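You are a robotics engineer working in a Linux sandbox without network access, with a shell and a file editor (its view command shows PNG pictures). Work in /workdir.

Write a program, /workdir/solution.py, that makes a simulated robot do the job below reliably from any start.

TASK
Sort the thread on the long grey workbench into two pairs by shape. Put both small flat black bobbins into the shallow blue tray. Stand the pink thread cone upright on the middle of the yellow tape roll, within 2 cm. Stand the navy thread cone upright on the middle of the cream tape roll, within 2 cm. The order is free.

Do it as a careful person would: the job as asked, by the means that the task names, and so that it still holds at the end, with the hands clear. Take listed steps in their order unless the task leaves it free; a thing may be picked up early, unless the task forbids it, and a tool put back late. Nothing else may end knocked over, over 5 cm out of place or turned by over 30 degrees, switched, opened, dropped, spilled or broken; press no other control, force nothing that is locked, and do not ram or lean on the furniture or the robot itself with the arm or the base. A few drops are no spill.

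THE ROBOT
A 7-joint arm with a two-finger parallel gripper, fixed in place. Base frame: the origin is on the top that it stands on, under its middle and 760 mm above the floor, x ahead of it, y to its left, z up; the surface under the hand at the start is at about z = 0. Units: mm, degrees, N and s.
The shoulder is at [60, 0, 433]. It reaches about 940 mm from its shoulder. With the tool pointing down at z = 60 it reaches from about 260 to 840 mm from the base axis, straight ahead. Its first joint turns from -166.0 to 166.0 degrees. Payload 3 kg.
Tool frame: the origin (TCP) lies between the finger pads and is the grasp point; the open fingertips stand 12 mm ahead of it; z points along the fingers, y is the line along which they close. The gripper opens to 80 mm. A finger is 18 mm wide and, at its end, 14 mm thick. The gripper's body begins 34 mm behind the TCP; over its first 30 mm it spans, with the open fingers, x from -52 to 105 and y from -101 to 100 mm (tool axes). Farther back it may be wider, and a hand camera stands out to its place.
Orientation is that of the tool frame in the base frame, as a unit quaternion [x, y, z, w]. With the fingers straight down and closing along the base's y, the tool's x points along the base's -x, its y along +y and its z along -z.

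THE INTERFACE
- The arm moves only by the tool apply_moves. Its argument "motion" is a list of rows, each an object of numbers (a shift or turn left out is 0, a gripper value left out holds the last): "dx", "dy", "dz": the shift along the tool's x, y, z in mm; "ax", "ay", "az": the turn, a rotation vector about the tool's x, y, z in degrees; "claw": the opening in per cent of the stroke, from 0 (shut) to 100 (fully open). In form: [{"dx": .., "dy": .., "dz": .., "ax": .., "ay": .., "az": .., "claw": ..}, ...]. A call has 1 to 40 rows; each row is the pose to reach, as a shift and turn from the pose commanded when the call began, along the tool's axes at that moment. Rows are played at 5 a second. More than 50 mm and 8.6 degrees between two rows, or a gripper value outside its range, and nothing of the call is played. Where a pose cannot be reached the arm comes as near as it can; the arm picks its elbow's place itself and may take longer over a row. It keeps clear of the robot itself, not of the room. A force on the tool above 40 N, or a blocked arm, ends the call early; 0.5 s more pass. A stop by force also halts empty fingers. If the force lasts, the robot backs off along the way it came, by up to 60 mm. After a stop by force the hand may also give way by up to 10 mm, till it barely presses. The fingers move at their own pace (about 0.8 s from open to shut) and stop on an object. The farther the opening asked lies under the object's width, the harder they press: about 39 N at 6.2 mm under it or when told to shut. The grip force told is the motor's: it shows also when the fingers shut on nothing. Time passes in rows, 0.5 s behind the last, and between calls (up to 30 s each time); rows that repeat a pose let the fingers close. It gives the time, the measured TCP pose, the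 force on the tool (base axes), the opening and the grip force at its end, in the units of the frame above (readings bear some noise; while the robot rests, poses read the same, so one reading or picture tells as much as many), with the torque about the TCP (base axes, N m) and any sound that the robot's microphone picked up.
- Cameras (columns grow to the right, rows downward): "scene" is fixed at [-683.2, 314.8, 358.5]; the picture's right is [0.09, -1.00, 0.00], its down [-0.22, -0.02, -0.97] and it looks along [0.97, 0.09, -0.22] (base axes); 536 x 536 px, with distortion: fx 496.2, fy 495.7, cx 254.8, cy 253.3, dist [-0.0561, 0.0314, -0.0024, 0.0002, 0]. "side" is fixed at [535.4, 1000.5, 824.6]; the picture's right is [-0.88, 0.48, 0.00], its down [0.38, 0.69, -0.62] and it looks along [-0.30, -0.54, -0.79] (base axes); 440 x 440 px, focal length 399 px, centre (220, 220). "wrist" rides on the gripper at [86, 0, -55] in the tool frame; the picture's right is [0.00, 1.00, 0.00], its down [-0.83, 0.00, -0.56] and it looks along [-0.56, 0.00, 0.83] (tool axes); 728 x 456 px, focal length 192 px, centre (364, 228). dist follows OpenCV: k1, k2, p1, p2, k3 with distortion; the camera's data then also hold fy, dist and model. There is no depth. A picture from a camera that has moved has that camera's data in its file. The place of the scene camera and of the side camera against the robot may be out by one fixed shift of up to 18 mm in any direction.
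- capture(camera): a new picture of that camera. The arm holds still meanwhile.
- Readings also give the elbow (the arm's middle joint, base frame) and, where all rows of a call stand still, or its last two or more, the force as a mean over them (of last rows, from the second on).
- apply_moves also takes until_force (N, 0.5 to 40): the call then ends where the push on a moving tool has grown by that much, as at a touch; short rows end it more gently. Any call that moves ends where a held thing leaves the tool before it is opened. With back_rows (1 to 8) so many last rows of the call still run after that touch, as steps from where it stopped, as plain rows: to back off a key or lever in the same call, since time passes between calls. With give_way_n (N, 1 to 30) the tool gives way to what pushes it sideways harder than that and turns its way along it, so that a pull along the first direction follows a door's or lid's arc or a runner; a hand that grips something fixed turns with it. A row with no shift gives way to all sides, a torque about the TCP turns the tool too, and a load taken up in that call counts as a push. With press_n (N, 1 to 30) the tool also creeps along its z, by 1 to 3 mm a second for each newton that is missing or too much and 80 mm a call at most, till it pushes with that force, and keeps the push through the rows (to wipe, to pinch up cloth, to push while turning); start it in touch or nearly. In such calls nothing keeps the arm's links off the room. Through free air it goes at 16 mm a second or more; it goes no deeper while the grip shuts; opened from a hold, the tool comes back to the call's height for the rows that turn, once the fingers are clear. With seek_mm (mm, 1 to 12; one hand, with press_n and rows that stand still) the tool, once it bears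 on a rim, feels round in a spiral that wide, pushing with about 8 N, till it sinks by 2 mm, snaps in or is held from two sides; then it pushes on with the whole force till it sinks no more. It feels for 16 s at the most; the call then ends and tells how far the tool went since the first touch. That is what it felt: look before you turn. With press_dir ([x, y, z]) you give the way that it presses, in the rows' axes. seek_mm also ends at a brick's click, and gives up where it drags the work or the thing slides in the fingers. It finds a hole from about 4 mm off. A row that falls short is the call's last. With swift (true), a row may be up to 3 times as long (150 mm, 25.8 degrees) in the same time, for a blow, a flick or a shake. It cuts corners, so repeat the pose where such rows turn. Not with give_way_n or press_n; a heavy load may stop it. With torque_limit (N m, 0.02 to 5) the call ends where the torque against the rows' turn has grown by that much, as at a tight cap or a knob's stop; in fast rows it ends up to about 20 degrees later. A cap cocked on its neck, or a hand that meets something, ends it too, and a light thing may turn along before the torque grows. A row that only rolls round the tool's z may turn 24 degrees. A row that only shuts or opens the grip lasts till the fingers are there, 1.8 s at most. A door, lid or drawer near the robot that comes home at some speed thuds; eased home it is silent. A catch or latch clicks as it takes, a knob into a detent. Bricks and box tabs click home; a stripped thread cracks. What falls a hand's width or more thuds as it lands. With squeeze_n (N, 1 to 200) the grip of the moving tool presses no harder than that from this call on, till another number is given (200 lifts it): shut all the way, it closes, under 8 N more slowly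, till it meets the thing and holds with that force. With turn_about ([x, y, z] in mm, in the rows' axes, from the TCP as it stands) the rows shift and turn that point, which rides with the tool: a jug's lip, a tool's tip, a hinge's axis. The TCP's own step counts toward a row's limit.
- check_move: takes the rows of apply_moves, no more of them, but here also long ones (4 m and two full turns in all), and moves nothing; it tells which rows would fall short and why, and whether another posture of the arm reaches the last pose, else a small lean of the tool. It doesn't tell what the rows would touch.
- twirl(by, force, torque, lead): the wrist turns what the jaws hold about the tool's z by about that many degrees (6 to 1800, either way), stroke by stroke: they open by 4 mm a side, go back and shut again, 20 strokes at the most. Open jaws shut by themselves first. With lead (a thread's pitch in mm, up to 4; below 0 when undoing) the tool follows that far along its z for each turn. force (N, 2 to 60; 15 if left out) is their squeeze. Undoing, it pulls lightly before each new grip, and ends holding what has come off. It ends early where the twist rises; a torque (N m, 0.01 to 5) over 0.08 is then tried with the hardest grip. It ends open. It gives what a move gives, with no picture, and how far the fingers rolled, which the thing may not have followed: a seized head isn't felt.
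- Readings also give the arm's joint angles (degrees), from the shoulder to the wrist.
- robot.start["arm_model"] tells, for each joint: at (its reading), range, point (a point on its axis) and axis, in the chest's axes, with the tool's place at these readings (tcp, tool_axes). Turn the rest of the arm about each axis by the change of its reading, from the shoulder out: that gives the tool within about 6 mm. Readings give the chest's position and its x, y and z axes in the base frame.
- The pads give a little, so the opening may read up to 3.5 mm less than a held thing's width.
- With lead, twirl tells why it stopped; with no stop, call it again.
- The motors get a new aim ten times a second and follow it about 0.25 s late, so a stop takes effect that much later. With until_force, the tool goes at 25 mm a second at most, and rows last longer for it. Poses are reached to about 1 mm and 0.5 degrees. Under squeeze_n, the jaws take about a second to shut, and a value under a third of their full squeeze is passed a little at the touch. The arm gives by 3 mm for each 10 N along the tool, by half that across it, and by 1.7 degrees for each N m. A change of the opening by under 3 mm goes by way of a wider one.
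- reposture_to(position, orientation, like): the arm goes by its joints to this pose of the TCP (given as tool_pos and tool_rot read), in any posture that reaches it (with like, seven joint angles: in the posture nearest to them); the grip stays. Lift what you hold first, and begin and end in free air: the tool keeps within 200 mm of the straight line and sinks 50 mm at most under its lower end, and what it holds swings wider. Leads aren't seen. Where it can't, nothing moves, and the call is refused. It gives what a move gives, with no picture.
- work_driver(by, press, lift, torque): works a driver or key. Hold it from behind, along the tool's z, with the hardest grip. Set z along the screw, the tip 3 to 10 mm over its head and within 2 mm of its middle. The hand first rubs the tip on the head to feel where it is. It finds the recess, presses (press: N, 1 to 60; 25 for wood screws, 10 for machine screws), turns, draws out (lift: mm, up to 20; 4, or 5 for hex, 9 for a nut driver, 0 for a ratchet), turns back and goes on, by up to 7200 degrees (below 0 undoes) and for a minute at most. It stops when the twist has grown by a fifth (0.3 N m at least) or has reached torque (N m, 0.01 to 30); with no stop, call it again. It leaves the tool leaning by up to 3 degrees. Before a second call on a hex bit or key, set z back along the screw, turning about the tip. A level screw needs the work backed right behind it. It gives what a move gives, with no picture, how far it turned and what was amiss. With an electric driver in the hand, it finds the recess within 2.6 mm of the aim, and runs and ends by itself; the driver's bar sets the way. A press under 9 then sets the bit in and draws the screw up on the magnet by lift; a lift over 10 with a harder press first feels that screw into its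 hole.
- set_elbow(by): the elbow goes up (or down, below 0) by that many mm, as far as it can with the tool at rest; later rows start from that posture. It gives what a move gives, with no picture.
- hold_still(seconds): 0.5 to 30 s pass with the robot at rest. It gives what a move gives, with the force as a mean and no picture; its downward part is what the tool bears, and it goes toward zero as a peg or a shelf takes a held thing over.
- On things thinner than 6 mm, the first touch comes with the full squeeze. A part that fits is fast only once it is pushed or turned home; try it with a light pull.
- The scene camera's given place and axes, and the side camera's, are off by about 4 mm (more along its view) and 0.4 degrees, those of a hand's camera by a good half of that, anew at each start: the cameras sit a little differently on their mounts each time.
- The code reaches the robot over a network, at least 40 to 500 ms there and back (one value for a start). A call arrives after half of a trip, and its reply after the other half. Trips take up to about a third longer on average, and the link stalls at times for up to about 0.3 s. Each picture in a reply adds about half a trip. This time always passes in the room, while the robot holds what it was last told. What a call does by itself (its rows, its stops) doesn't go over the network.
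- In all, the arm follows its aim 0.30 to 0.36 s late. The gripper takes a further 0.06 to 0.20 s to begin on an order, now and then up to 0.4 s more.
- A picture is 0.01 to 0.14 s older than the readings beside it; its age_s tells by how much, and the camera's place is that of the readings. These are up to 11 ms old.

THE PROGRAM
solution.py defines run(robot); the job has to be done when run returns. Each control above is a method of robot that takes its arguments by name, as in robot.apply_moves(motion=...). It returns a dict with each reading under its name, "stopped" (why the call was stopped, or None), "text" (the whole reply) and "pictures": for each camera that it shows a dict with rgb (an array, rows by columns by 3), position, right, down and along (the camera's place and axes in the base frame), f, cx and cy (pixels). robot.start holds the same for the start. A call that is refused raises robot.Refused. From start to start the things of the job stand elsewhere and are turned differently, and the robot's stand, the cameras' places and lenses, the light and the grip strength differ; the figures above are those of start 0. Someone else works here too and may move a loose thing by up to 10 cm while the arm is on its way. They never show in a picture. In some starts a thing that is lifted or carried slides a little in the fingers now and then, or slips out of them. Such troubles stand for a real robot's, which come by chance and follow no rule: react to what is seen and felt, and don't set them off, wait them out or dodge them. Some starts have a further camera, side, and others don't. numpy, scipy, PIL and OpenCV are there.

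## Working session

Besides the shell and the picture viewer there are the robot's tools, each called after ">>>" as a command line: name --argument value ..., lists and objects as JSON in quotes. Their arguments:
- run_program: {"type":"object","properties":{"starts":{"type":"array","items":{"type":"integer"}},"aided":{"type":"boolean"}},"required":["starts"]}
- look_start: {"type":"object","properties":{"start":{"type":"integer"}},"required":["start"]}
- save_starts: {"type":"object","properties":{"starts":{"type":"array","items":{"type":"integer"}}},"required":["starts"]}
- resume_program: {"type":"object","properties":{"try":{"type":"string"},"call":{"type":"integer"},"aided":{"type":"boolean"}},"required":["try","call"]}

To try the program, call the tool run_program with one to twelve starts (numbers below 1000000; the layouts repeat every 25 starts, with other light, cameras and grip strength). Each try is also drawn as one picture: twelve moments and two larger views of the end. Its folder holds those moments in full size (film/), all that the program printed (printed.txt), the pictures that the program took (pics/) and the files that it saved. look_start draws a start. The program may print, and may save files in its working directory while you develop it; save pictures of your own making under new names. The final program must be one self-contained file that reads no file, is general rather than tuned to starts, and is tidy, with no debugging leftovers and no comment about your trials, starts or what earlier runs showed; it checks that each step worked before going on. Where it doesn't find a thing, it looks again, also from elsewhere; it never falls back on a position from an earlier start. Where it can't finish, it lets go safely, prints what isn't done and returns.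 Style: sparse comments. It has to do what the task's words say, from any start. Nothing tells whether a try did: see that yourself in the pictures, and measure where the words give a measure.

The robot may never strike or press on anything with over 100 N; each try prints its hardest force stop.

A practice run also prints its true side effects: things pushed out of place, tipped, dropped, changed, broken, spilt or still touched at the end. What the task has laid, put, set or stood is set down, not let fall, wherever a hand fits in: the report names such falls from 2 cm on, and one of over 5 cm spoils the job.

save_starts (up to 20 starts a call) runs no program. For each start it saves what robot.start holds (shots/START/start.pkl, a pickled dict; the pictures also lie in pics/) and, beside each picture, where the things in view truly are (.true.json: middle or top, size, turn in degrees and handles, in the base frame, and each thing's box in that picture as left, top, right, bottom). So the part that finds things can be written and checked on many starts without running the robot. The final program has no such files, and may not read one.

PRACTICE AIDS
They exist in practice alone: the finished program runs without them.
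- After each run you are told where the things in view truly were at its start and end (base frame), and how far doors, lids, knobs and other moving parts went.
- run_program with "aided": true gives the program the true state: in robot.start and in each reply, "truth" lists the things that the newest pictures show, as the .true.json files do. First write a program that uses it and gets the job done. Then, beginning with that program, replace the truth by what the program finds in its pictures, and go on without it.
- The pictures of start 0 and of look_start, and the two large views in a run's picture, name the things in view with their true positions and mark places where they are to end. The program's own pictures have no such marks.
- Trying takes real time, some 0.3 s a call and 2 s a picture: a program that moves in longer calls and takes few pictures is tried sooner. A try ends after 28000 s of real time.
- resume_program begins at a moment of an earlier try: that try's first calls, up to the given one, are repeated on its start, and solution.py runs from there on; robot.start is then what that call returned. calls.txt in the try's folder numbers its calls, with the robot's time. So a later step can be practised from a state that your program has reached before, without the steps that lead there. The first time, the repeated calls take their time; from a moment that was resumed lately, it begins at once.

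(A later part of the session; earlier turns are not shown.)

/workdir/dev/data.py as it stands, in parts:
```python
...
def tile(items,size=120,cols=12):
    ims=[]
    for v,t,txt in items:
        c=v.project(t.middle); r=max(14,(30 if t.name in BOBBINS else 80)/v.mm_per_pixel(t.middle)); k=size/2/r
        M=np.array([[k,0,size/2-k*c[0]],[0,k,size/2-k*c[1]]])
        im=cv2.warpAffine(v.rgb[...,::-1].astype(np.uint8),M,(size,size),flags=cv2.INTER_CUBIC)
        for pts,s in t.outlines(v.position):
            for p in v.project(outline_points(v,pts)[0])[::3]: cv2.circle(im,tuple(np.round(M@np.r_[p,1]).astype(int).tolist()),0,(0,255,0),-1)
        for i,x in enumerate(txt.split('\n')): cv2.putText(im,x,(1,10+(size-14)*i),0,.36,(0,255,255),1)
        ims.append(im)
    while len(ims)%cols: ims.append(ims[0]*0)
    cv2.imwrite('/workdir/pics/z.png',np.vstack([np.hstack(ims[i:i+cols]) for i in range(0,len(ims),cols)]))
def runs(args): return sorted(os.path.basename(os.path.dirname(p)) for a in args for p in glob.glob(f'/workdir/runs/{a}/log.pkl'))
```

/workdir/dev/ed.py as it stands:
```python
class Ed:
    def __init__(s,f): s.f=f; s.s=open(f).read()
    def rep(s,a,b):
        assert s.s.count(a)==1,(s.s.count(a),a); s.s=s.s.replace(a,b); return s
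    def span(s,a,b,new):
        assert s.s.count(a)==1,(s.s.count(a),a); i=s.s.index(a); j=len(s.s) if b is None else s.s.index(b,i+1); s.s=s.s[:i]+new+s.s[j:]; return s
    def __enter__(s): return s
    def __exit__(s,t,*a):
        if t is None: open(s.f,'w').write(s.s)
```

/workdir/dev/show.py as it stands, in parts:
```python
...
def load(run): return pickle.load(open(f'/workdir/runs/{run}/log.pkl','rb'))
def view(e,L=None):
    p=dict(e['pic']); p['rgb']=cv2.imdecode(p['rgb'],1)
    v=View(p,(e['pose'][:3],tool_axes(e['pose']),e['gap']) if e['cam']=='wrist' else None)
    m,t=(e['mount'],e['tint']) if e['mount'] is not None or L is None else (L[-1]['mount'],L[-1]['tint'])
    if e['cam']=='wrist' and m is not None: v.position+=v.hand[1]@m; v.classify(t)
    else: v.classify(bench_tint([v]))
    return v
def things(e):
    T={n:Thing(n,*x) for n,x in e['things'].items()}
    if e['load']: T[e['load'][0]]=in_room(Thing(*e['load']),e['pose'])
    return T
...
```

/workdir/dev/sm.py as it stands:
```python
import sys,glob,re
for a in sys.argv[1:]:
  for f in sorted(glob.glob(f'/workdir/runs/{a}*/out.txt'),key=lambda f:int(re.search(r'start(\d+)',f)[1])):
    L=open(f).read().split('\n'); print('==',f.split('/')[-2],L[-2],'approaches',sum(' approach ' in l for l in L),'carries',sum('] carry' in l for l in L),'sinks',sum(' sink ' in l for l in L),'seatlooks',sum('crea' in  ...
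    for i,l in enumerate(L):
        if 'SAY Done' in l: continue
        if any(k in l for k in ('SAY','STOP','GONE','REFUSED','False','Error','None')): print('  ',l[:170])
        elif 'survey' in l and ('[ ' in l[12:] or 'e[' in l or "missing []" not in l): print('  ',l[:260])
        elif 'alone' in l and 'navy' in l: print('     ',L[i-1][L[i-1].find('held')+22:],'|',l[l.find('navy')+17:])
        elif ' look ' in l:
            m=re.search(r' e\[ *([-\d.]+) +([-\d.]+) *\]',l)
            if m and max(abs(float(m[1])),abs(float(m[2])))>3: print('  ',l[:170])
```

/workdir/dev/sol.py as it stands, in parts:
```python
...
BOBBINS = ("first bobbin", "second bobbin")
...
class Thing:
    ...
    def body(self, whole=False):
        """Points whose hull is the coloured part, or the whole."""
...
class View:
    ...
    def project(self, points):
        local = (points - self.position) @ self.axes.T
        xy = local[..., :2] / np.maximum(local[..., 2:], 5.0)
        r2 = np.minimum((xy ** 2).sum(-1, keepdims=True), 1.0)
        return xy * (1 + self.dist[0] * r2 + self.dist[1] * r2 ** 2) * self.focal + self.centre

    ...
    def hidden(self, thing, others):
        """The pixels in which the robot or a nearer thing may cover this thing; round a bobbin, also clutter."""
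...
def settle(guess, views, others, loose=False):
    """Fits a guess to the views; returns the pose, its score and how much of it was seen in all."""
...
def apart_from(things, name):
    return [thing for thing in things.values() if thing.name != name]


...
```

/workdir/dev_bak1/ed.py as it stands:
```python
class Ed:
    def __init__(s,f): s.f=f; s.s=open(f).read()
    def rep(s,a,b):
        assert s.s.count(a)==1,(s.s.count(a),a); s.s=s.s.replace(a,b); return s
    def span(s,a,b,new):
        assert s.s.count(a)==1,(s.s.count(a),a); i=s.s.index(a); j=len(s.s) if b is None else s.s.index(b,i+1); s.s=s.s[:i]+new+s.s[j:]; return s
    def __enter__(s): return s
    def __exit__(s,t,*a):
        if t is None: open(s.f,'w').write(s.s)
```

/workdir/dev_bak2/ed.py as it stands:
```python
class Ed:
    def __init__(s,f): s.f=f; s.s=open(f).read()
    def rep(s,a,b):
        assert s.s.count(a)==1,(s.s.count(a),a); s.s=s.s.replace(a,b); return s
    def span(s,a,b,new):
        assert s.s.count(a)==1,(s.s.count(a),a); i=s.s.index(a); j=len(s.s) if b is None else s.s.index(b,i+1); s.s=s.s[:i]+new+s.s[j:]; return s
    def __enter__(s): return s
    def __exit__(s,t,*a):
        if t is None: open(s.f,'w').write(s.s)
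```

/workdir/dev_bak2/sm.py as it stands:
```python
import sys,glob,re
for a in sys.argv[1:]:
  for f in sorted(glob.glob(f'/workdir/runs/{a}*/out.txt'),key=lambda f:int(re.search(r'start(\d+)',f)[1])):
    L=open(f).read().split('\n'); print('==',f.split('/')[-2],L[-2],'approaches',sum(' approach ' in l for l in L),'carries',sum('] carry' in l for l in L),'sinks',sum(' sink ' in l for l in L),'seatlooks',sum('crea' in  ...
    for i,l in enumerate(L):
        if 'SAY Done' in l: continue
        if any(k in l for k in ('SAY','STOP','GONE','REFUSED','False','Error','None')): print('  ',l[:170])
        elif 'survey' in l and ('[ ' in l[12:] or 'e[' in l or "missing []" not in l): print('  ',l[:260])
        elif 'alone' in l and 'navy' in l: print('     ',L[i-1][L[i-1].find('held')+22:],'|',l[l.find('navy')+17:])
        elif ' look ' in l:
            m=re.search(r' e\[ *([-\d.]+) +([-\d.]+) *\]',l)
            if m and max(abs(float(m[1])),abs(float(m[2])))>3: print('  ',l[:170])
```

```bash
cd /workdir/dev && python3 sm.py 029 | grep -v 'injected\|SAY Looking again: stopped' | cut -c1-200
```

```text
== 029_start59 [243 424s] real 696 cpu 82 approaches 8 carries 5 sinks 6 seatlooks 3
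   [26 57s] SAY inject drop second bobbin 49
   [105 192s] SAY inject drop navy cone 13
   [121 212s] survey ye 0.1 | cr 0.9 | pi 1.7 | navy[703  45  24] tilt94.8 e[-0.2 -2.2] T95 | tr 3.1 | sp 0.4 | fi 0.6 | se 3.1 missing [] open 2
   [133 234s] SAY inject drop first bobbin 50
   [151 266s] survey ye 0.1 | cr 0.9 | pi 1.9 | navy[703  45  24] tilt94.8 e[-0.2 -2.2] T95 | tr 1.9 | sp 0.9 | fi 2.2 | se 2.3 missing [] open 2
   [176 316s] approach navy cone None [681.1  69.3  21.7 139.    0.  -34.8] roll 133 clear 17.6 [ 20  37 -14 115 -72  19 -62]
       tilt0.2 e[1. 1.] gap 45.7 miss [ 0.   0.1 -0.5] true [-1. -1.] |  tilt1.7 e[2.  0.8]
== 029_start60 [271 617s] real 1005 cpu 232 approaches 6 carries 4 sinks 2 seatlooks 2
   [27 53s] SAY inject drop first bobbin 45
   [57 108s] SAY inject drop second bobbin 39
   [96 213s] survey ye 1.1 | cr 0.7 | pi 1.9 | na 0.4 | tr 1.5 | sp 0.2 | fi 1.7 | seco[320 732  11] tilt90.0 e[-131.7  512.5] missing [] open 3
   [101 237s]   look z152 GONE seco[320 732  11] tilt90.0 e[-131.7  512.5] 
   [103 240s]   look z200 GONE seco[320 732  11] tilt90.0 e[-131.7  512.5] 
   [103 240s] SAY Looking again: the second bobbin is no longer where it was
   [158 384s] SAY inject slide 38.7 [700.3 548.2 118.8  41.6  -0.1  30.1]
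   [191 427s] SAY inject drop navy cone 15
       tilt0.8 e[-0.8  0.4] gap 47.4 miss [-0.   0.3  0.6] true [0. 0.] |  tilt0.5 e[0.1 0.3]
== 029_start61 [202 299s] real 513 cpu 67 approaches 6 carries 5 sinks 3 seatlooks 5
   [27 49s] SAY inject drop first bobbin 50
   [58 95s] SAY inject slide 41.6 [ 782.4 -216.3  117.7  -15.3    0.2   15.3]
   [95 136s] SAY inject drop navy cone 57
   [110 153s] survey ye 0.5 | cr 0.8 | pi 0.2 | navy[ 239 -238   24] tilt94.8 e[0.3 0.3] T95 | tr 0.7 | sp 0.2 | fi 0.8 | se 0.2 missing [] open 2
   [122 173s] SAY inject drop second bobbin 30
   [141 205s] survey ye 0.5 | cr 0.8 | pi 0.5 | navy[ 239 -238   24] tilt94.8 e[0.3 0.3] T95 | tr 1.4 | sp 0.3 | fi 0.5 | se 0.8 missing [] open 1
   [144 219s] approach navy cone None [ 265.6 -221.5   21.5   31.7   -0.   -42.3] roll 79 clear 18.4 [-36  14   3 156 -56  48 -12]
      00] tilt0.4 e[-0.4  0.6] T1 gap 44.8 miss [ 0.  -0.4  0.6] true [ 0. -1.] | 98] tilt0.3 e[-0.7  0.7]
== 029_start62 [330 438s] real 695 cpu 51 approaches 13 carries 2 sinks 2 seatlooks 0
   [14 22s] survey ye 1.8 | cr 1.6 | pi 0.9 | navy[918  58  47] tilt0.9 e[12.1 -0.9] | tr 1.4 | sp 1.3 | fi 1.6 | se 1.8 missing [] open 4
   [25 41s] SAY inject slide 41.6 [317.  250.2 118.2  44.1   0.2 -22.6]
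   [28 44s] STOP stopped in row 2: the held thing left the tool; the commanded pose is now the measured one [294.0, 196.3, 149.8] [0.1, -0.4, -0.3] 0.0
   [43 61s] survey ye 1.4 | cr 1.1 | pi 1.2 | navy[913  57  47] tilt0.9 e[ 7.3 -2. ] | tr 1.4 | sp 2.2 | fi 1.4 | se 2.3 missing [] open 4
   [55 86s] STOP stopped in row 14: the held thing left the tool; the commanded pose is now the measured on [334.5, 289.1, 89.2] [0.2, -0.4, -0.3] 0.1
   [72 110s] survey ye 1.3 | cr 1.0 | pi 1.1 | navy[913  57  47] tilt0.9 e[ 7.2 -2. ] | tr 1.3 | sp 2.2 | fi 1.4 | se 2.1 missing [] open 4
   [105 168s] SAY inject drop second bobbin 26
   [123 192s] survey ye 1.4 | cr 1.4 | pi 1.0 | navy[914  57  47] tilt0.9 e[ 7.5 -2.1] | tr 1.9 | sp 2.3 | fi 1.5 | se 2.0 missing [] open 2
   [153 227s]   look z150  navy[910  58  47] tilt0.9 e[ 4.  -1.1] 
   [155 229s]   look z129  navy[910  58  47] tilt0.9 e[ 4.1 -0.8] 
   [156 232s] SAY Looking again: the hand met something on its way down to the navy cone
   [171 249s] survey ye 0.6 | cr 1.3 | pi 0.8 | navy[914  57  47] tilt0.9 e[ 7.5 -2. ] | tr 1.8 | sp 2.2 | fi 1.3 | se 1.7 missing [] open 1
   [174 252s]   look z151  navy[910  58  47] tilt0.9 e[ 4.1 -0.8] 
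   [176 254s]   look z130  navy[910  58  47] tilt0.9 e[ 4.4 -0.9] 
   [177 258s] SAY Looking again: the hand met something on its way down to the navy cone
   [192 274s] survey ye 0.6 | cr 1.4 | pi 0.7 | navy[914  57  47] tilt0.9 e[ 7.7 -2. ] | tr 1.8 | sp 2.3 | fi 1.5 | se 1.6 missing [] open 1
   [195 278s]   look z151  navy[910  58  47] tilt0.9 e[ 4.1 -0.9] 
   [197 280s]   look z131  navy[911  58  47] tilt0.9 e[ 4.8 -1. ] 
   [198 283s] SAY Looking again: the hand met something on its way down to the navy cone
   [213 300s] survey ye 0.6 | cr 1.5 | pi 0.9 | navy[914  57  47] tilt0.9 e[ 7.7 -2.1] | tr 1.7 | sp 2.5 | fi 1.6 | se 1.9 missing [] open 1
   [216 302s]   look z151  navy[910  58  47] tilt0.9 e[ 4.1 -0.8] 
   [218 304s]   look z130  navy[911  58  47] tilt0.9 e[ 4.6 -1.4] 
   [219 308s] SAY Looking again: the hand met something on its way down to the navy cone
   [234 324s] survey ye 0.6 | cr 1.3 | pi 0.9 | navy[913  57  47] tilt0.9 e[ 7.3 -2.2] | tr 1.5 | sp 2.2 | fi 1.4 | se 1.8 missing [] open 1
   [237 327s]   look z151  navy[910  58  47] tilt0.9 e[ 3.9 -1.1] 
   [239 329s]   look z130  navy[911  58  47] tilt0.9 e[ 4.8 -1. ] 
   [240 333s] SAY Looking again: the hand met something on its way down to the navy cone
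   [255 349s] survey ye 0.6 | cr 1.4 | pi 0.8 | navy[914  57  47] tilt0.9 e[ 7.6 -2.2] | tr 1.5 | sp 2.1 | fi 1.4 | se 1.8 missing [] open 1
   [258 353s]   look z149  navy[911  58  47] tilt0.9 e[ 4.5 -0.9] 
   [260 355s]   look z129  navy[911  58  47] tilt0.9 e[ 4.6 -1. ] 
   [261 358s] SAY Looking again: the hand met something on its way down to the navy cone
   [276 375s] survey ye 0.6 | cr 1.3 | pi 0.9 | navy[914  57  47] tilt0.9 e[ 7.7 -2. ] | tr 1.8 | sp 2.4 | fi 1.4 | se 1.8 missing [] open 1
   [279 378s]   look z152  navy[910  58  47] tilt0.9 e[ 4.2 -0.8] 
   [281 380s]   look z129  navy[911  58  47] tilt0.9 e[ 4.8 -1.1] 
   [282 383s] SAY Looking again: the hand met something on its way down to the navy cone
   [297 400s] survey ye 0.6 | cr 1.3 | pi 0.8 | navy[914  57  47] tilt0.9 e[ 7.9 -2.3] | tr 1.2 | sp 1.9 | fi 1.5 | se 1.9 missing [] open 1
   [300 403s]   look z151  navy[910  58  47] tilt0.9 e[ 4.4 -1.1] 
   [302 405s]   look z129  navy[911  58  47] tilt0.9 e[ 4.7 -1.1] 
   [303 408s] SAY Looking again: the hand met something on its way down to the navy cone
   [318 425s] survey ye 0.6 | cr 1.4 | pi 0.8 | navy[914  57  47] tilt0.9 e[ 8.1 -2.1] | tr 1.5 | sp 2.4 | fi 1.4 | se 2.0 missing [] open 1
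   [330 438s] survey ye 0.6 | cr 1.4 | pi 0.9 | navy[914  57  47] tilt0.9 e[ 8.1 -1.9] | tr 1.9 | sp 2.4 | fi 1.7 | se 2.0 missing [] open 1
   [330 438s] SAY Not done: the navy cone is not seen upright on the cream roll.
== 029_start64 [359 482s] real 720 cpu 36 approaches 19 carries 4 sinks 3 seatlooks 3
   [26 41s] SAY inject drop first bobbin 29
   [57 86s] SAY inject slide 42.2 [294.2 136.7 114.5  27.   -0.2  -7.5]
   [88 127s] SAY inject drop second bobbin 34
   [114 164s] SAY inject drop navy cone 9
   [131 186s] survey ye 0.8 | cr 1.1 | pi 0.6 | navy[560 559  18] tilt91.3 e[1.4 1.7] T95 | tr 1.6 | sp 0.6 | fi 0.5 | se 0.6 missing [] open 1
   [135 194s] approach navy cone None [571.2 551.4  17.2 145.9   0.   16.3] roll 99 clear 10.4 [ 25  66  31  65 -14  58 -98]
   [140 202s]   look z17 GONE navy[556 557  18] tilt91.3 e[-2.6 -0.4] T95 
   [144 207s]   look z200  navy[555 557  18] tilt91.3 e[-3.7  0.5] T95 
   [146 209s] approach navy cone None [566.4 550.6  17.2 148.2   0.   16.3] roll 101 clear 11.7 [  26   71   30   62  -15   57 -101]
   [151 215s]   look z18 GONE navy[556 556  18] tilt91.3 e[-3.  -0.6] T95 
   [155 220s]   look z201  navy[555 557  18] tilt91.3 e[-3.5  0.4] T95 
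   [157 222s] approach navy cone None [566.6 550.6  17.2 148.4   0.   16.3] roll 101 clear 11.8 [  26   71   29   61  -15   57 -101]
   [162 228s]   look z17 GONE navy[556 556  18] tilt91.3 e[-3.  -0.5] T95 
   [166 232s]   look z200  navy[555 557  18] tilt91.3 e[-3.7  0.5] T95 
   [168 235s] approach navy cone None [566.4 550.6  17.2 148.3   0.   16.3] roll 101 clear 11.7 [  27   71   29   62  -15   57 -101]
   [173 240s]   look z17 GONE navy[556 556  18] tilt91.3 e[-2.6 -0.7] T95 
   [177 245s]   look z200  navy[556 558  18] tilt91.3 e[-3.4  0.6] T95 
   [179 247s] approach navy cone None [566.7 550.8  17.2 148.4   0.   16.3] roll 101 clear 11.8 [  26   71   29   62  -15   56 -101]
   [182 250s]   look z72  navy[556 556  18] tilt91.3 e[-3.2 -0.6] T95 
   [184 253s]   look z18 GONE navy[556 556  18] tilt91.3 e[-3.2 -0.6] T95 
   [188 258s]   look z201  navy[555 558  18] tilt91.3 e[-4.1  0.8] T95 
   [188 258s] SAY Looking again: the navy cone did not stay in its place
   [202 275s] survey ye 0.8 | cr 0.8 | pi 0.5 | navy[560 559  18] tilt91.3 e[1.4 2.2] T95 | tr 1.9 | sp 0.7 | fi 0.3 | se 0.7 missing [] open 1
   [206 283s] approach navy cone None [571.2 551.8  17.2 145.8   0.   16.3] roll 99 clear 10.3 [ 22  68  37  64 -21  60 -95]
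   [211 291s]   look z18 GONE navy[556 557  18] tilt91.3 e[-2.9 -0.3] T95 
   [215 296s]   look z200  navy[555 558  18] tilt91.3 e[-3.5  0.6] T95 
   [217 298s] approach navy cone None [566.6 550.8  17.2 148.3   0.   16.3] roll 101 clear 11.6 [ 24  73  34  62 -21  57 -99]
   [222 304s]   look z17 GONE navy[556 556  18] tilt91.3 e[-2.7 -0.6] T95 
   [226 309s]   look z200  navy[555 558  18] tilt91.3 e[-3.6  0.6] T95 
   [228 311s] approach navy cone None [566.5 550.7  17.2 148.3   0.   16.3] roll 101 clear 11.6 [ 23  74  36  60 -22  59 -99]
   [233 317s]   look z17 GONE navy[556 557  18] tilt91.3 e[-2.9 -0.3] T95 
   [237 322s]   look z200  navy[556 558  18] tilt91.3 e[-3.1  0.8] T95 
   [239 324s] approach navy cone None [567.  550.9  17.2 148.1   0.   16.3] roll 101 clear 11.5 [ 24  73  34  61 -21  57 -99]
   [242 327s]   look z70  navy[556 557  18] tilt91.3 e[-3.1 -0.5] T95 
   [244 330s]   look z17 GONE navy[556 557  18] tilt91.3 e[-3.1 -0.5] T95 
   [248 335s]   look z199  navy[555 558  18] tilt91.3 e[-3.9  0.9] T95 
   [250 338s] approach navy cone None [566.2 551.   17.2 148.3   0.   16.3] roll 101 clear 11.8 [ 23  73  35  61 -22  58 -99]
   [255 344s]   look z17 GONE navy[556 556  18] tilt91.3 e[-2.9 -0.6] T95 
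   [259 348s]   look z200  navy[555 558  18] tilt91.3 e[-4.2  0.9] T95 
   [259 348s] SAY Looking again: the navy cone did not stay in its place
   [273 366s] survey ye 0.8 | cr 1.2 | pi 0.3 | navy[560 559  18] tilt91.3 e[1.3 2.1] T95 | tr 1.9 | sp 0.9 | fi 0.6 | se 0.5 missing [] open 1
   [277 374s] approach navy cone None [571.1 551.8  17.2 145.8   0.   16.3] roll 99 clear 10.4 [ 19  71  42  62 -27  62 -93]
   [282 382s]   look z16 GONE navy[556 557  18] tilt91.3 e[-2.8 -0.3] T95 
   [286 387s]   look z199  navy[555 558  18] tilt91.3 e[-3.7  1. ] T95 
   [288 389s] approach navy cone None [566.4 551.1  17.2 148.1   0.   16.3] roll 101 clear 11.8 [ 20  75  41  61 -28  59 -95]
   [293 395s]   look z18 GONE navy[556 556  18] tilt91.3 e[-2.7 -0.5] T95 
   [297 400s]   look z199  navy[555 558  18] tilt91.3 e[-4.1  0.6] T95 
   [299 402s] approach navy cone None [566.  550.8  17.2 148.3   0.   16.3] roll 101 clear 11.8 [ 20  75  41  62 -28  59 -96]
   [304 408s]   look z17  navy[551 558  18] tilt91.3 e[-8.3  1.1] T95 
   [311 423s]   sink False dz -6.1
       tilt0.9 e[ 0.  -0.5] gap 46.3 miss [-0.5 -0.1 -0.7] true [-2.  0.] |  tilt0.5 e[0.1 0.1]
== 029_start65 [395 607s] real 986 cpu 95 approaches 16 carries 6 sinks 6 seatlooks 4
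   [26 40s] SAY inject drop first bobbin 47
   [78 121s] SAY inject drop second bobbin 41
   [96 146s] survey ye 1.1 | cr 0.6 | pi 0.5 | na 0.7 | tr 1.9 | sp 0.7 | firs[526 340   5] e[0.7 6.4] T90 | se 0.7 missing [] open 3
   [100 158s]   look z150  firs[527 338   5] e[1.9 3.7] T90 
   [102 162s]   look z95  firs[529 337   5] e[4.1 3.4] T90 
   [104 166s]   look z43  firs[529 338   5] e[3.8 4. ] T90 
   [105 169s] SAY Looking again: the hand met something on its way down to the first bobbin
   [121 187s] survey ye 0.9 | cr 0.4 | pi 0.5 | na 0.7 | tr 1.3 | sp 0.6 | firs[525 340   5] e[0.5 5.7] T90 | se 0.9 missing [] open 3
   [135 210s] SAY inject slide 0.0 [329.8 352.7 116.8  43.3   0.1 -15.1]
   [136 211s] SAY Looking again: the pink cone slipped out of the fingers
   [152 230s] survey ye 1.0 | cr 0.5 | pink[268 293  24] tilt94.8 e[0.5 0.2] T95 | na 0.6 | tr 1.1 | sp 0.6 | firs[526 341   5] e[0.5 6.6] T90 | se 0.9 missing [] open 3
   [155 239s] approach pink cone None [270.3 295.1  24.3  44.1  -7.5  12.3] roll -10 clear 24.9 [ 69  15 -23 154 -92   2  94]
   [205 320s] SAY inject drop navy cone 6
   [221 342s] survey ye 1.4 | cr 0.4 | pi 0.5 | navy[657 256  21] tilt90.9 e[ 1.2 -0.6] T95 | tr 1.3 | sp 0.4 | firs[525 340   5] e[0.3 5.7] T90 | se 0.8 missing [] open 2
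   [224 349s] approach navy cone None [659.  243.5  20.4  97.8   0.   15.9] roll 76 clear 3.5 [ -2  43  23 106   1  31 -84]
       tilt1.1 e[-0.7  0.5] T1 gap 49.0 miss [ 0.1 -0.1  0.8] true [ 0. -1.] |  tilt0.6 e[0.2 0.1]
   [277 424s]   look z178 GONE firs[525 340   5] e[0.3 5.7] T90 
   [279 426s]   look z199 GONE firs[525 340   5] e[0.3 5.7] T90 
   [279 426s] SAY Looking again: the first bobbin is no longer where it was
   [292 447s] survey ye 1.4 | cr 0.1 | pi 0.2 | na 0.3 | tr 1.1 | sp 0.5 | firs[525 340   5] e[0.3 6.3] T90 | se 0.7 missing [] open 1
   [296 453s]   look z150 GONE firs[525 340   5] e[0.3 6.3] T90 
   [298 456s]   look z199 GONE firs[525 340   5] e[0.3 6.3] T90 
   [298 456s] SAY Looking again: the first bobbin is no longer where it was
   [311 476s] survey ye 1.4 | cr 0.1 | pi 0.7 | na 0.2 | tr 0.8 | sp 0.5 | firs[525 342   5] e[-0.2  8.2] T90 | se 0.7 missing [] open 1
   [315 489s]   look z147  firs[527 338   5] e[2.1 4. ] T90 
   [317 493s]   look z97  firs[529 338   5] e[3.9 4. ] T90 
   [319 496s]   look z45  firs[530 338   5] e[4.6 3.7] T90 
   [320 500s] SAY Looking again: the hand met something on its way down to the first bobbin
   [336 518s] survey ye 1.4 | cr 0.1 | pi 0.5 | na 0.1 | tr 1.5 | sp 0.4 | firs[526 340   5] e[1.1 6.3] T90 | se 0.8 missing [] open 1
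   [340 524s]   look z149  firs[526 338   5] e[1.4 3.9] T90 
   [342 527s]   look z94  firs[529 338   5] e[3.9 3.6] T90 
   [344 531s]   look z45  firs[528 338   5] e[3.4 4. ] T90 
   [345 534s] SAY Looking again: the hand met something on its way down to the first bobbin
   [361 555s] survey ye 1.4 | cr 0.1 | pi 0.6 | na 0.1 | tr 1.6 | sp 0.5 | firs[525 339   5] e[0.4 5.5] T90 | seco[525 333  11] tilt90.0 e[ 0.3 -1. ] T90 missing [] open 2
   [395 607s] survey ye 1.4 | cr 0.1 | pi 0.2 | na 0.3 | tr 0.8 | sp 0.5 | fi 0.9 | seco[554 380   9] e[-0.4  5.7] T90 missing [] open 0
== 029_start66 [601 1163s] real 2064 cpu 204 approaches 33 carries 5 sinks 3 seatlooks 0
   [27 55s] SAY inject drop first bobbin 42
   [53 117s]   look z43 GONE firs[ 223 -564    5] e[-0.1 -0.5] 
   [62 131s]   look z43 GONE firs[ 223 -565    5] e[-0.3 -0.6] 
   [71 146s]   look z44 GONE firs[ 223 -564    5] e[-0.3 -0.4] 
   [78 156s]   look z98  firs[ 220 -568    5] e[-2.9 -4.2] 
   [80 161s]   look z43 GONE firs[ 220 -568    5] e[-2.9 -4.2] 
   [89 175s]   look z43 GONE firs[ 223 -565    5] e[-0.2 -0.6] 
   [93 182s] SAY Looking again: the first bobbin did not stay in its place
   [114 220s]   look z44 GONE firs[ 223 -565    5] e[-0.1 -0.5] 
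   [121 230s]   look z100  firs[ 219 -568    5] e[-3.7 -4.3] 
   [123 236s]   look z42 GONE firs[ 219 -568    5] e[-3.7 -4.3] 
   [132 251s]   look z42 GONE firs[ 223 -565    5] e[-0.2 -0.7] 
   [141 266s]   look z43 GONE firs[ 223 -565    5] e[-0.3 -0.6] 
   [150 280s]   look z44 GONE firs[ 223 -563    5] e[-0.5  0.6] 
   [154 287s] SAY Looking again: the first bobbin did not stay in its place
   [178 331s] SAY inject slide 41.7 [ 485.8 -680.5  119.3  -59.1    0.2   22.8]
   [205 379s] SAY inject drop navy cone 21
   [240 451s] survey ye 0.6 | cr 2.2 | pi 1.3 | tr 2.5 | sp 1.1 | fi 2.3 | se 2.6 missing ['navy cone'] open 3
   [253 479s] SAY inject drop second bobbin 54
   [292 564s] survey ye 0.6 | cr 2.4 | pi 1.2 | tr 2.7 | sp 1.2 | fi 2.2 | se 2.0 missing ['navy cone'] open 3
   [322 622s]   look z43 GONE firs[ 223 -563    5] e[-0.1  0.5] 
   [331 636s]   look z44 GONE firs[ 223 -563    5] e[-0.3  1.3] 
   [340 650s]   look z45 GONE firs[ 223 -563    5] e[-0.   0.6] 
   [349 665s]   look z45 GONE firs[ 223 -563    5] e[-0.4  1. ] 
   [358 679s]   look z43 GONE firs[ 223 -564    5] e[-0.1 -0.1] 
   [362 686s] SAY Looking again: the first bobbin did not stay in its place
   [396 765s] survey ye 0.6 | cr 2.3 | pi 1.2 | tr 2.3 | sp 0.8 | fi 2.3 | se 1.1 missing ['navy cone'] open 2
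   [405 786s]   look z43 GONE firs[ 223 -563    5] e[-0.3  0.8] 
   [414 801s]   look z44 GONE firs[ 223 -563    5] e[-0.1  0.7] 
   [423 816s]   look z44 GONE firs[ 223 -563    5] e[-0.2  0.7] 
   [432 830s]   look z43 GONE firs[ 223 -563    5] e[-0.2  0.7] 
   [441 845s]   look z42 GONE firs[ 223 -563    5] e[-0.2  0.9] 
   [445 851s] SAY Looking again: the first bobbin did not stay in its place
   [479 924s] survey ye 0.6 | cr 2.2 | pi 1.1 | tr 2.2 | sp 1.2 | fi 1.8 | se 1.1 missing ['navy cone'] open 2
   [488 945s]   look z42 GONE firs[ 223 -563    5] e[-0.3  0.9] 
   [497 959s]   look z44 GONE firs[ 223 -564    5] e[ 0.1 -0.2] 
   [506 974s]   look z44 GONE firs[ 223 -563    5] e[-0.3  1.1] 
   [518 990s]   look z151 GONE firs[ 219 -493   21] e[ 2.8 -0.4] T180 
   [520 993s]   look z201 GONE firs[ 219 -493   21] e[ 2.8 -0.4] T180 
   [520 993s] SAY Looking again: the first bobbin is no longer where it was
   [560 1086s] survey ye 0.6 | cr 2.6 | pi 1.6 | tr 3.1 | sp 1.0 | se 1.7 | firs[ -16 -122    5] e[-232.2  371.3] T180 missing ['navy cone'] open 2
   [560 1086s] approach first bobbin tray None  [ -61    6   -2  146  -18    8 -155]
   [560 1086s] pick False [ 307.6 -451.6  269.3  109.1    0.2  -20. ] 79.8
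   [560 1086s] approach first bobbin None None  [ -61    6   -2  146  -18    8 -155]
   [560 1086s] pick False [ 307.6 -451.6  269.3  109.1    0.2  -20. ] 79.8
   [563 1095s] approach pink cone None [ 443.8 -500.2   92.1  -53.8    0.    -0.7] roll -1 clear 66.0 [-39  38 -14 108  15  37  -8]
   [601 1163s] SAY BUDGET
== 029_start68 [234 375s] real 593 cpu 41 approaches 8 carries 7 sinks 4 seatlooks 2
   [37 74s] SAY inject drop second bobbin 40
   [68 126s] SAY inject slide 41.0 [369.9 -90.3 114.8 -17.8   0.   -7.4]
   [103 173s] SAY inject drop navy cone 8
   [119 194s] survey ye 1.1 | cr 1.2 | pi 0.8 | navy[811 -52  24] tilt94.8 e[-1.1  0.4] T95 | tr 1.3 | sp 0.2 | fi 1.0 | se 0.8 missing [] open 2
   [131 218s] SAY inject drop first bobbin 45
   [149 244s] survey ye 1.1 | cr 1.1 | pi 0.8 | navy[811 -52  24] tilt94.8 e[-1.2 -0.5] T95 | tr 1.2 | sp 0.1 | firs[ 667 -193   11] tilt90.0 e[-0.9  1.1] T90 | se 4.8 missing [] open 2
   [173 283s] approach navy cone None [812.4 -49.7  24.3  63.9   0.   12.3] roll 68 clear 29.1 [-14  57  12  75   3  44 -74]
      98] tilt0.3 e[0.5 0.3] gap 48.4 miss [-0.3 -0.1 -1.1] true [-1.  0.] | 98] tilt1.0 e[ 1.2 -0.2]
   [234 375s] survey ye 1.1 | cr 0.3 | pi 0.8 | na 0.5 | tr 0.8 | sp 0.5 | firs[ 632 -120   15] tilt90.0 e[-0.7  0.4] T90 | se 4.9 missing [] open 0
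```

```bash
cd /workdir/dev && export OMP_NUM_THREADS=1 && cat > t_map.py <<'E'
from data import *
ims=[];size=190
for spec in sys.argv[1:]:
    run,n,nm=spec.split(','); L=load(runs([run])[-1]); e=min((e for e in L if e['cam']=='wrist'),key=lambda e:abs(e['n']-int(n))); v=view(e,L)
    T=things(L[min([x['n'] for x in L].index(e['n'])+1,len(L)-1)]); T={**things(e),**T}; k=[k for k in T if k.startswith(nm)][0]; t=T[k]; o=apart_from(T,k)
    t2,sc,seen=settle(t,[v],o)
    px=np.clip(v.project(t.body()),0,[728,456]); c=(px.min(0)+px.max(0))/2; r=(px.max(0)-px.min(0)).max()*(1.1 if k in BOBBINS else .65); s=size/2/r
    M=np.array([[s,0,size/2-s*c[0]],[0,s,size/2-s*c[1]]])
    im=cv2.warpAffine(np.clip(v.rgb[...,::-1]*1.3,0,255).astype(np.uint8),M,(size,size),flags=cv2.INTER_CUBIC)
    m=cv2.warpAffine(v.hidden(t2,o),M,(size,size),flags=0)
    im2=im.copy() if k in BOBBINS else cv2.cvtColor(cv2.warpAffine((v.maps[k]*255).astype(np.uint8),M,(size,size)),8)
    im2[m>0]=im2[m>0]*.6+[0,0,100]
    cv2.polylines(im2,[cv2.convexHull((v.project(t2.body())*s+M[:,2]).astype(np.int32))],True,(0,255,0))
    cv2.putText(im,'%s,%d %.2f/%.2f'%(run[-2:],e['n'],sc,seen),(2,12),0,.45,(0,255,255)); ims.append(np.vstack([im,im2]))
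while len(ims)>8 and len(ims)%8: ims.append(ims[0]*0)
cv2.imwrite('/workdir/pics/z.png',np.vstack([np.hstack(ims[i:i+8]) for i in range(0,len(ims),8)]))
E
python3 t_map.py 029*62,5,na 029*62,11,na 029*62,153,na 029*64,128,na 029*64,140,na 029*65,93,fi 029*65,102,fi 029*65,104,fi 029*65,277,fi 029*66,53,fi 029*66,78,fi 029*66,518,fi 029*60,101,se 029*60,268,se 029*60,268,fi 029*68,231,se
```

```text
Traceback (most recent call last):
  File "/workdir/dev/t_map.py", line 5, in <module>
    T=things(L[min([x['n'] for x in L].index(e['n'])+1,len(L)-1)]); T={**things(e),**T}; k=[k for k in T if k.startswith(nm)][0]; t=T[k]; o=apart_from(T,k)
                                                                                           ~~~~~~~~~~~~~~~~~~~~~~~~~~~~~~~~~~^^^
IndexError: list index out of range
```

View /workdir/pics/z.png

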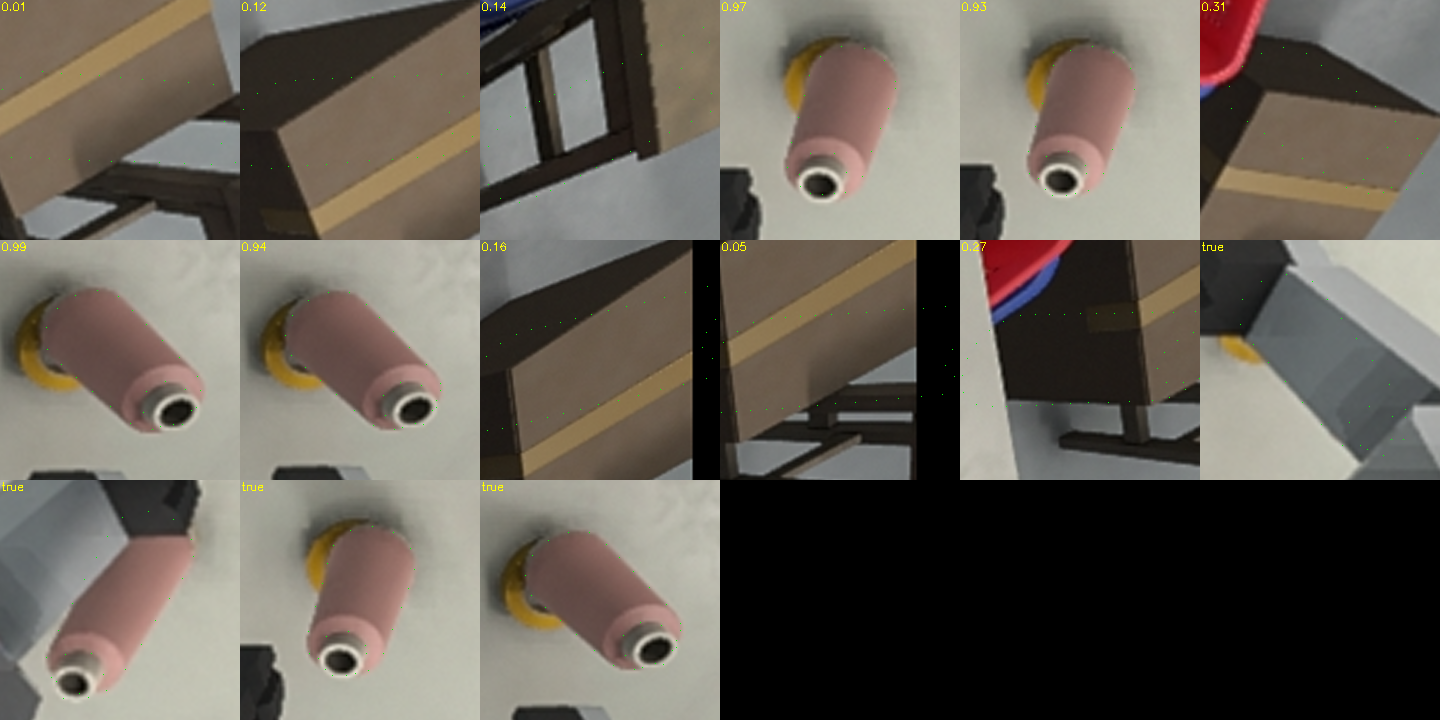

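```bash
cd /workdir/dev && export OMP_NUM_THREADS=1 && python3 t_map.py 029*62,40,na 029*62,43,na 029*62,153,na 029*64,131,na 029*64,140,na 029*65,96,fi 029*65,102,fi 029*65,104,fi 029*65,277,fi 029*66,53,fi 029*66,78,fi 029*66,518,fi 029*60,101,se 029*60,268,se 029*60,268,fi 029*68,231,se && echo ok
```

```text
Traceback (most recent call last):
  File "/workdir/dev/t_map.py", line 5, in <module>
    T=things(L[min([x['n'] for x in L].index(e['n'])+1,len(L)-1)]); T={**things(e),**T}; k=[k for k in T if k.startswith(nm)][0]; t=T[k]; o=apart_from(T,k)
                                                                                           ~~~~~~~~~~~~~~~~~~~~~~~~~~~~~~~~~~^^^
IndexError: list index out of range
```

View /workdir/pics/z.png

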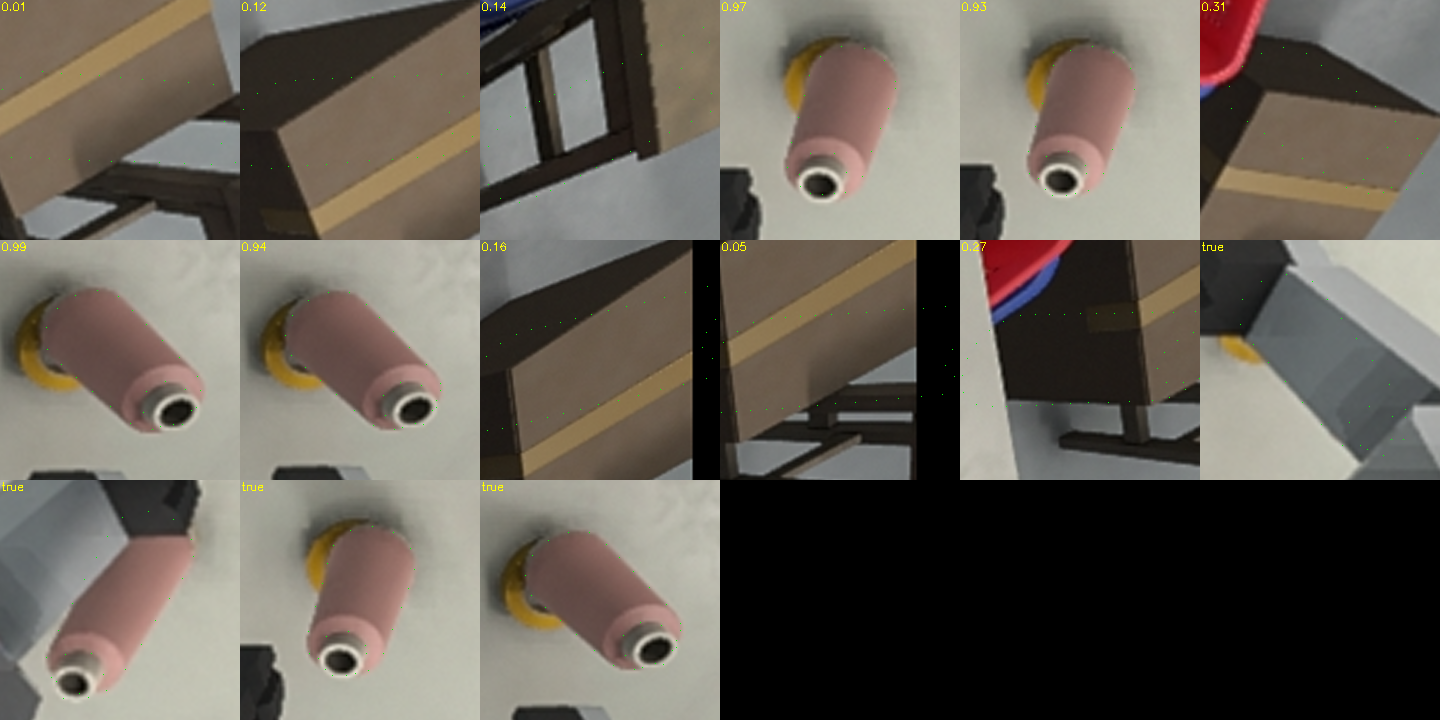

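```bash
cd /workdir/dev && export OMP_NUM_THREADS=1 && python3 - <<'E'
from ed import Ed
with Ed('t_map.py') as e:
    e.span("    T=things(L[min(","k=[k for k","    T=things(next((x for x in L if x['n']>e['n'] and any(k.startswith(nm) for k in x['things'])),None) or [x for x in L if any(k.startswith(nm) for k in x['things'])][-1]); ")
E
python3 t_map.py 029*62,40,na 029*62,43,na 029*62,153,na 029*64,131,na 029*64,140,na 029*65,96,fi 029*65,102,fi 029*65,104,fi 029*65,277,fi 029*66,53,fi 029*66,78,fi 029*66,518,fi 029*60,101,se 029*60,271,fi 029*60,268,fi 029*68,231,se && echo ok
```

```text
ok
```

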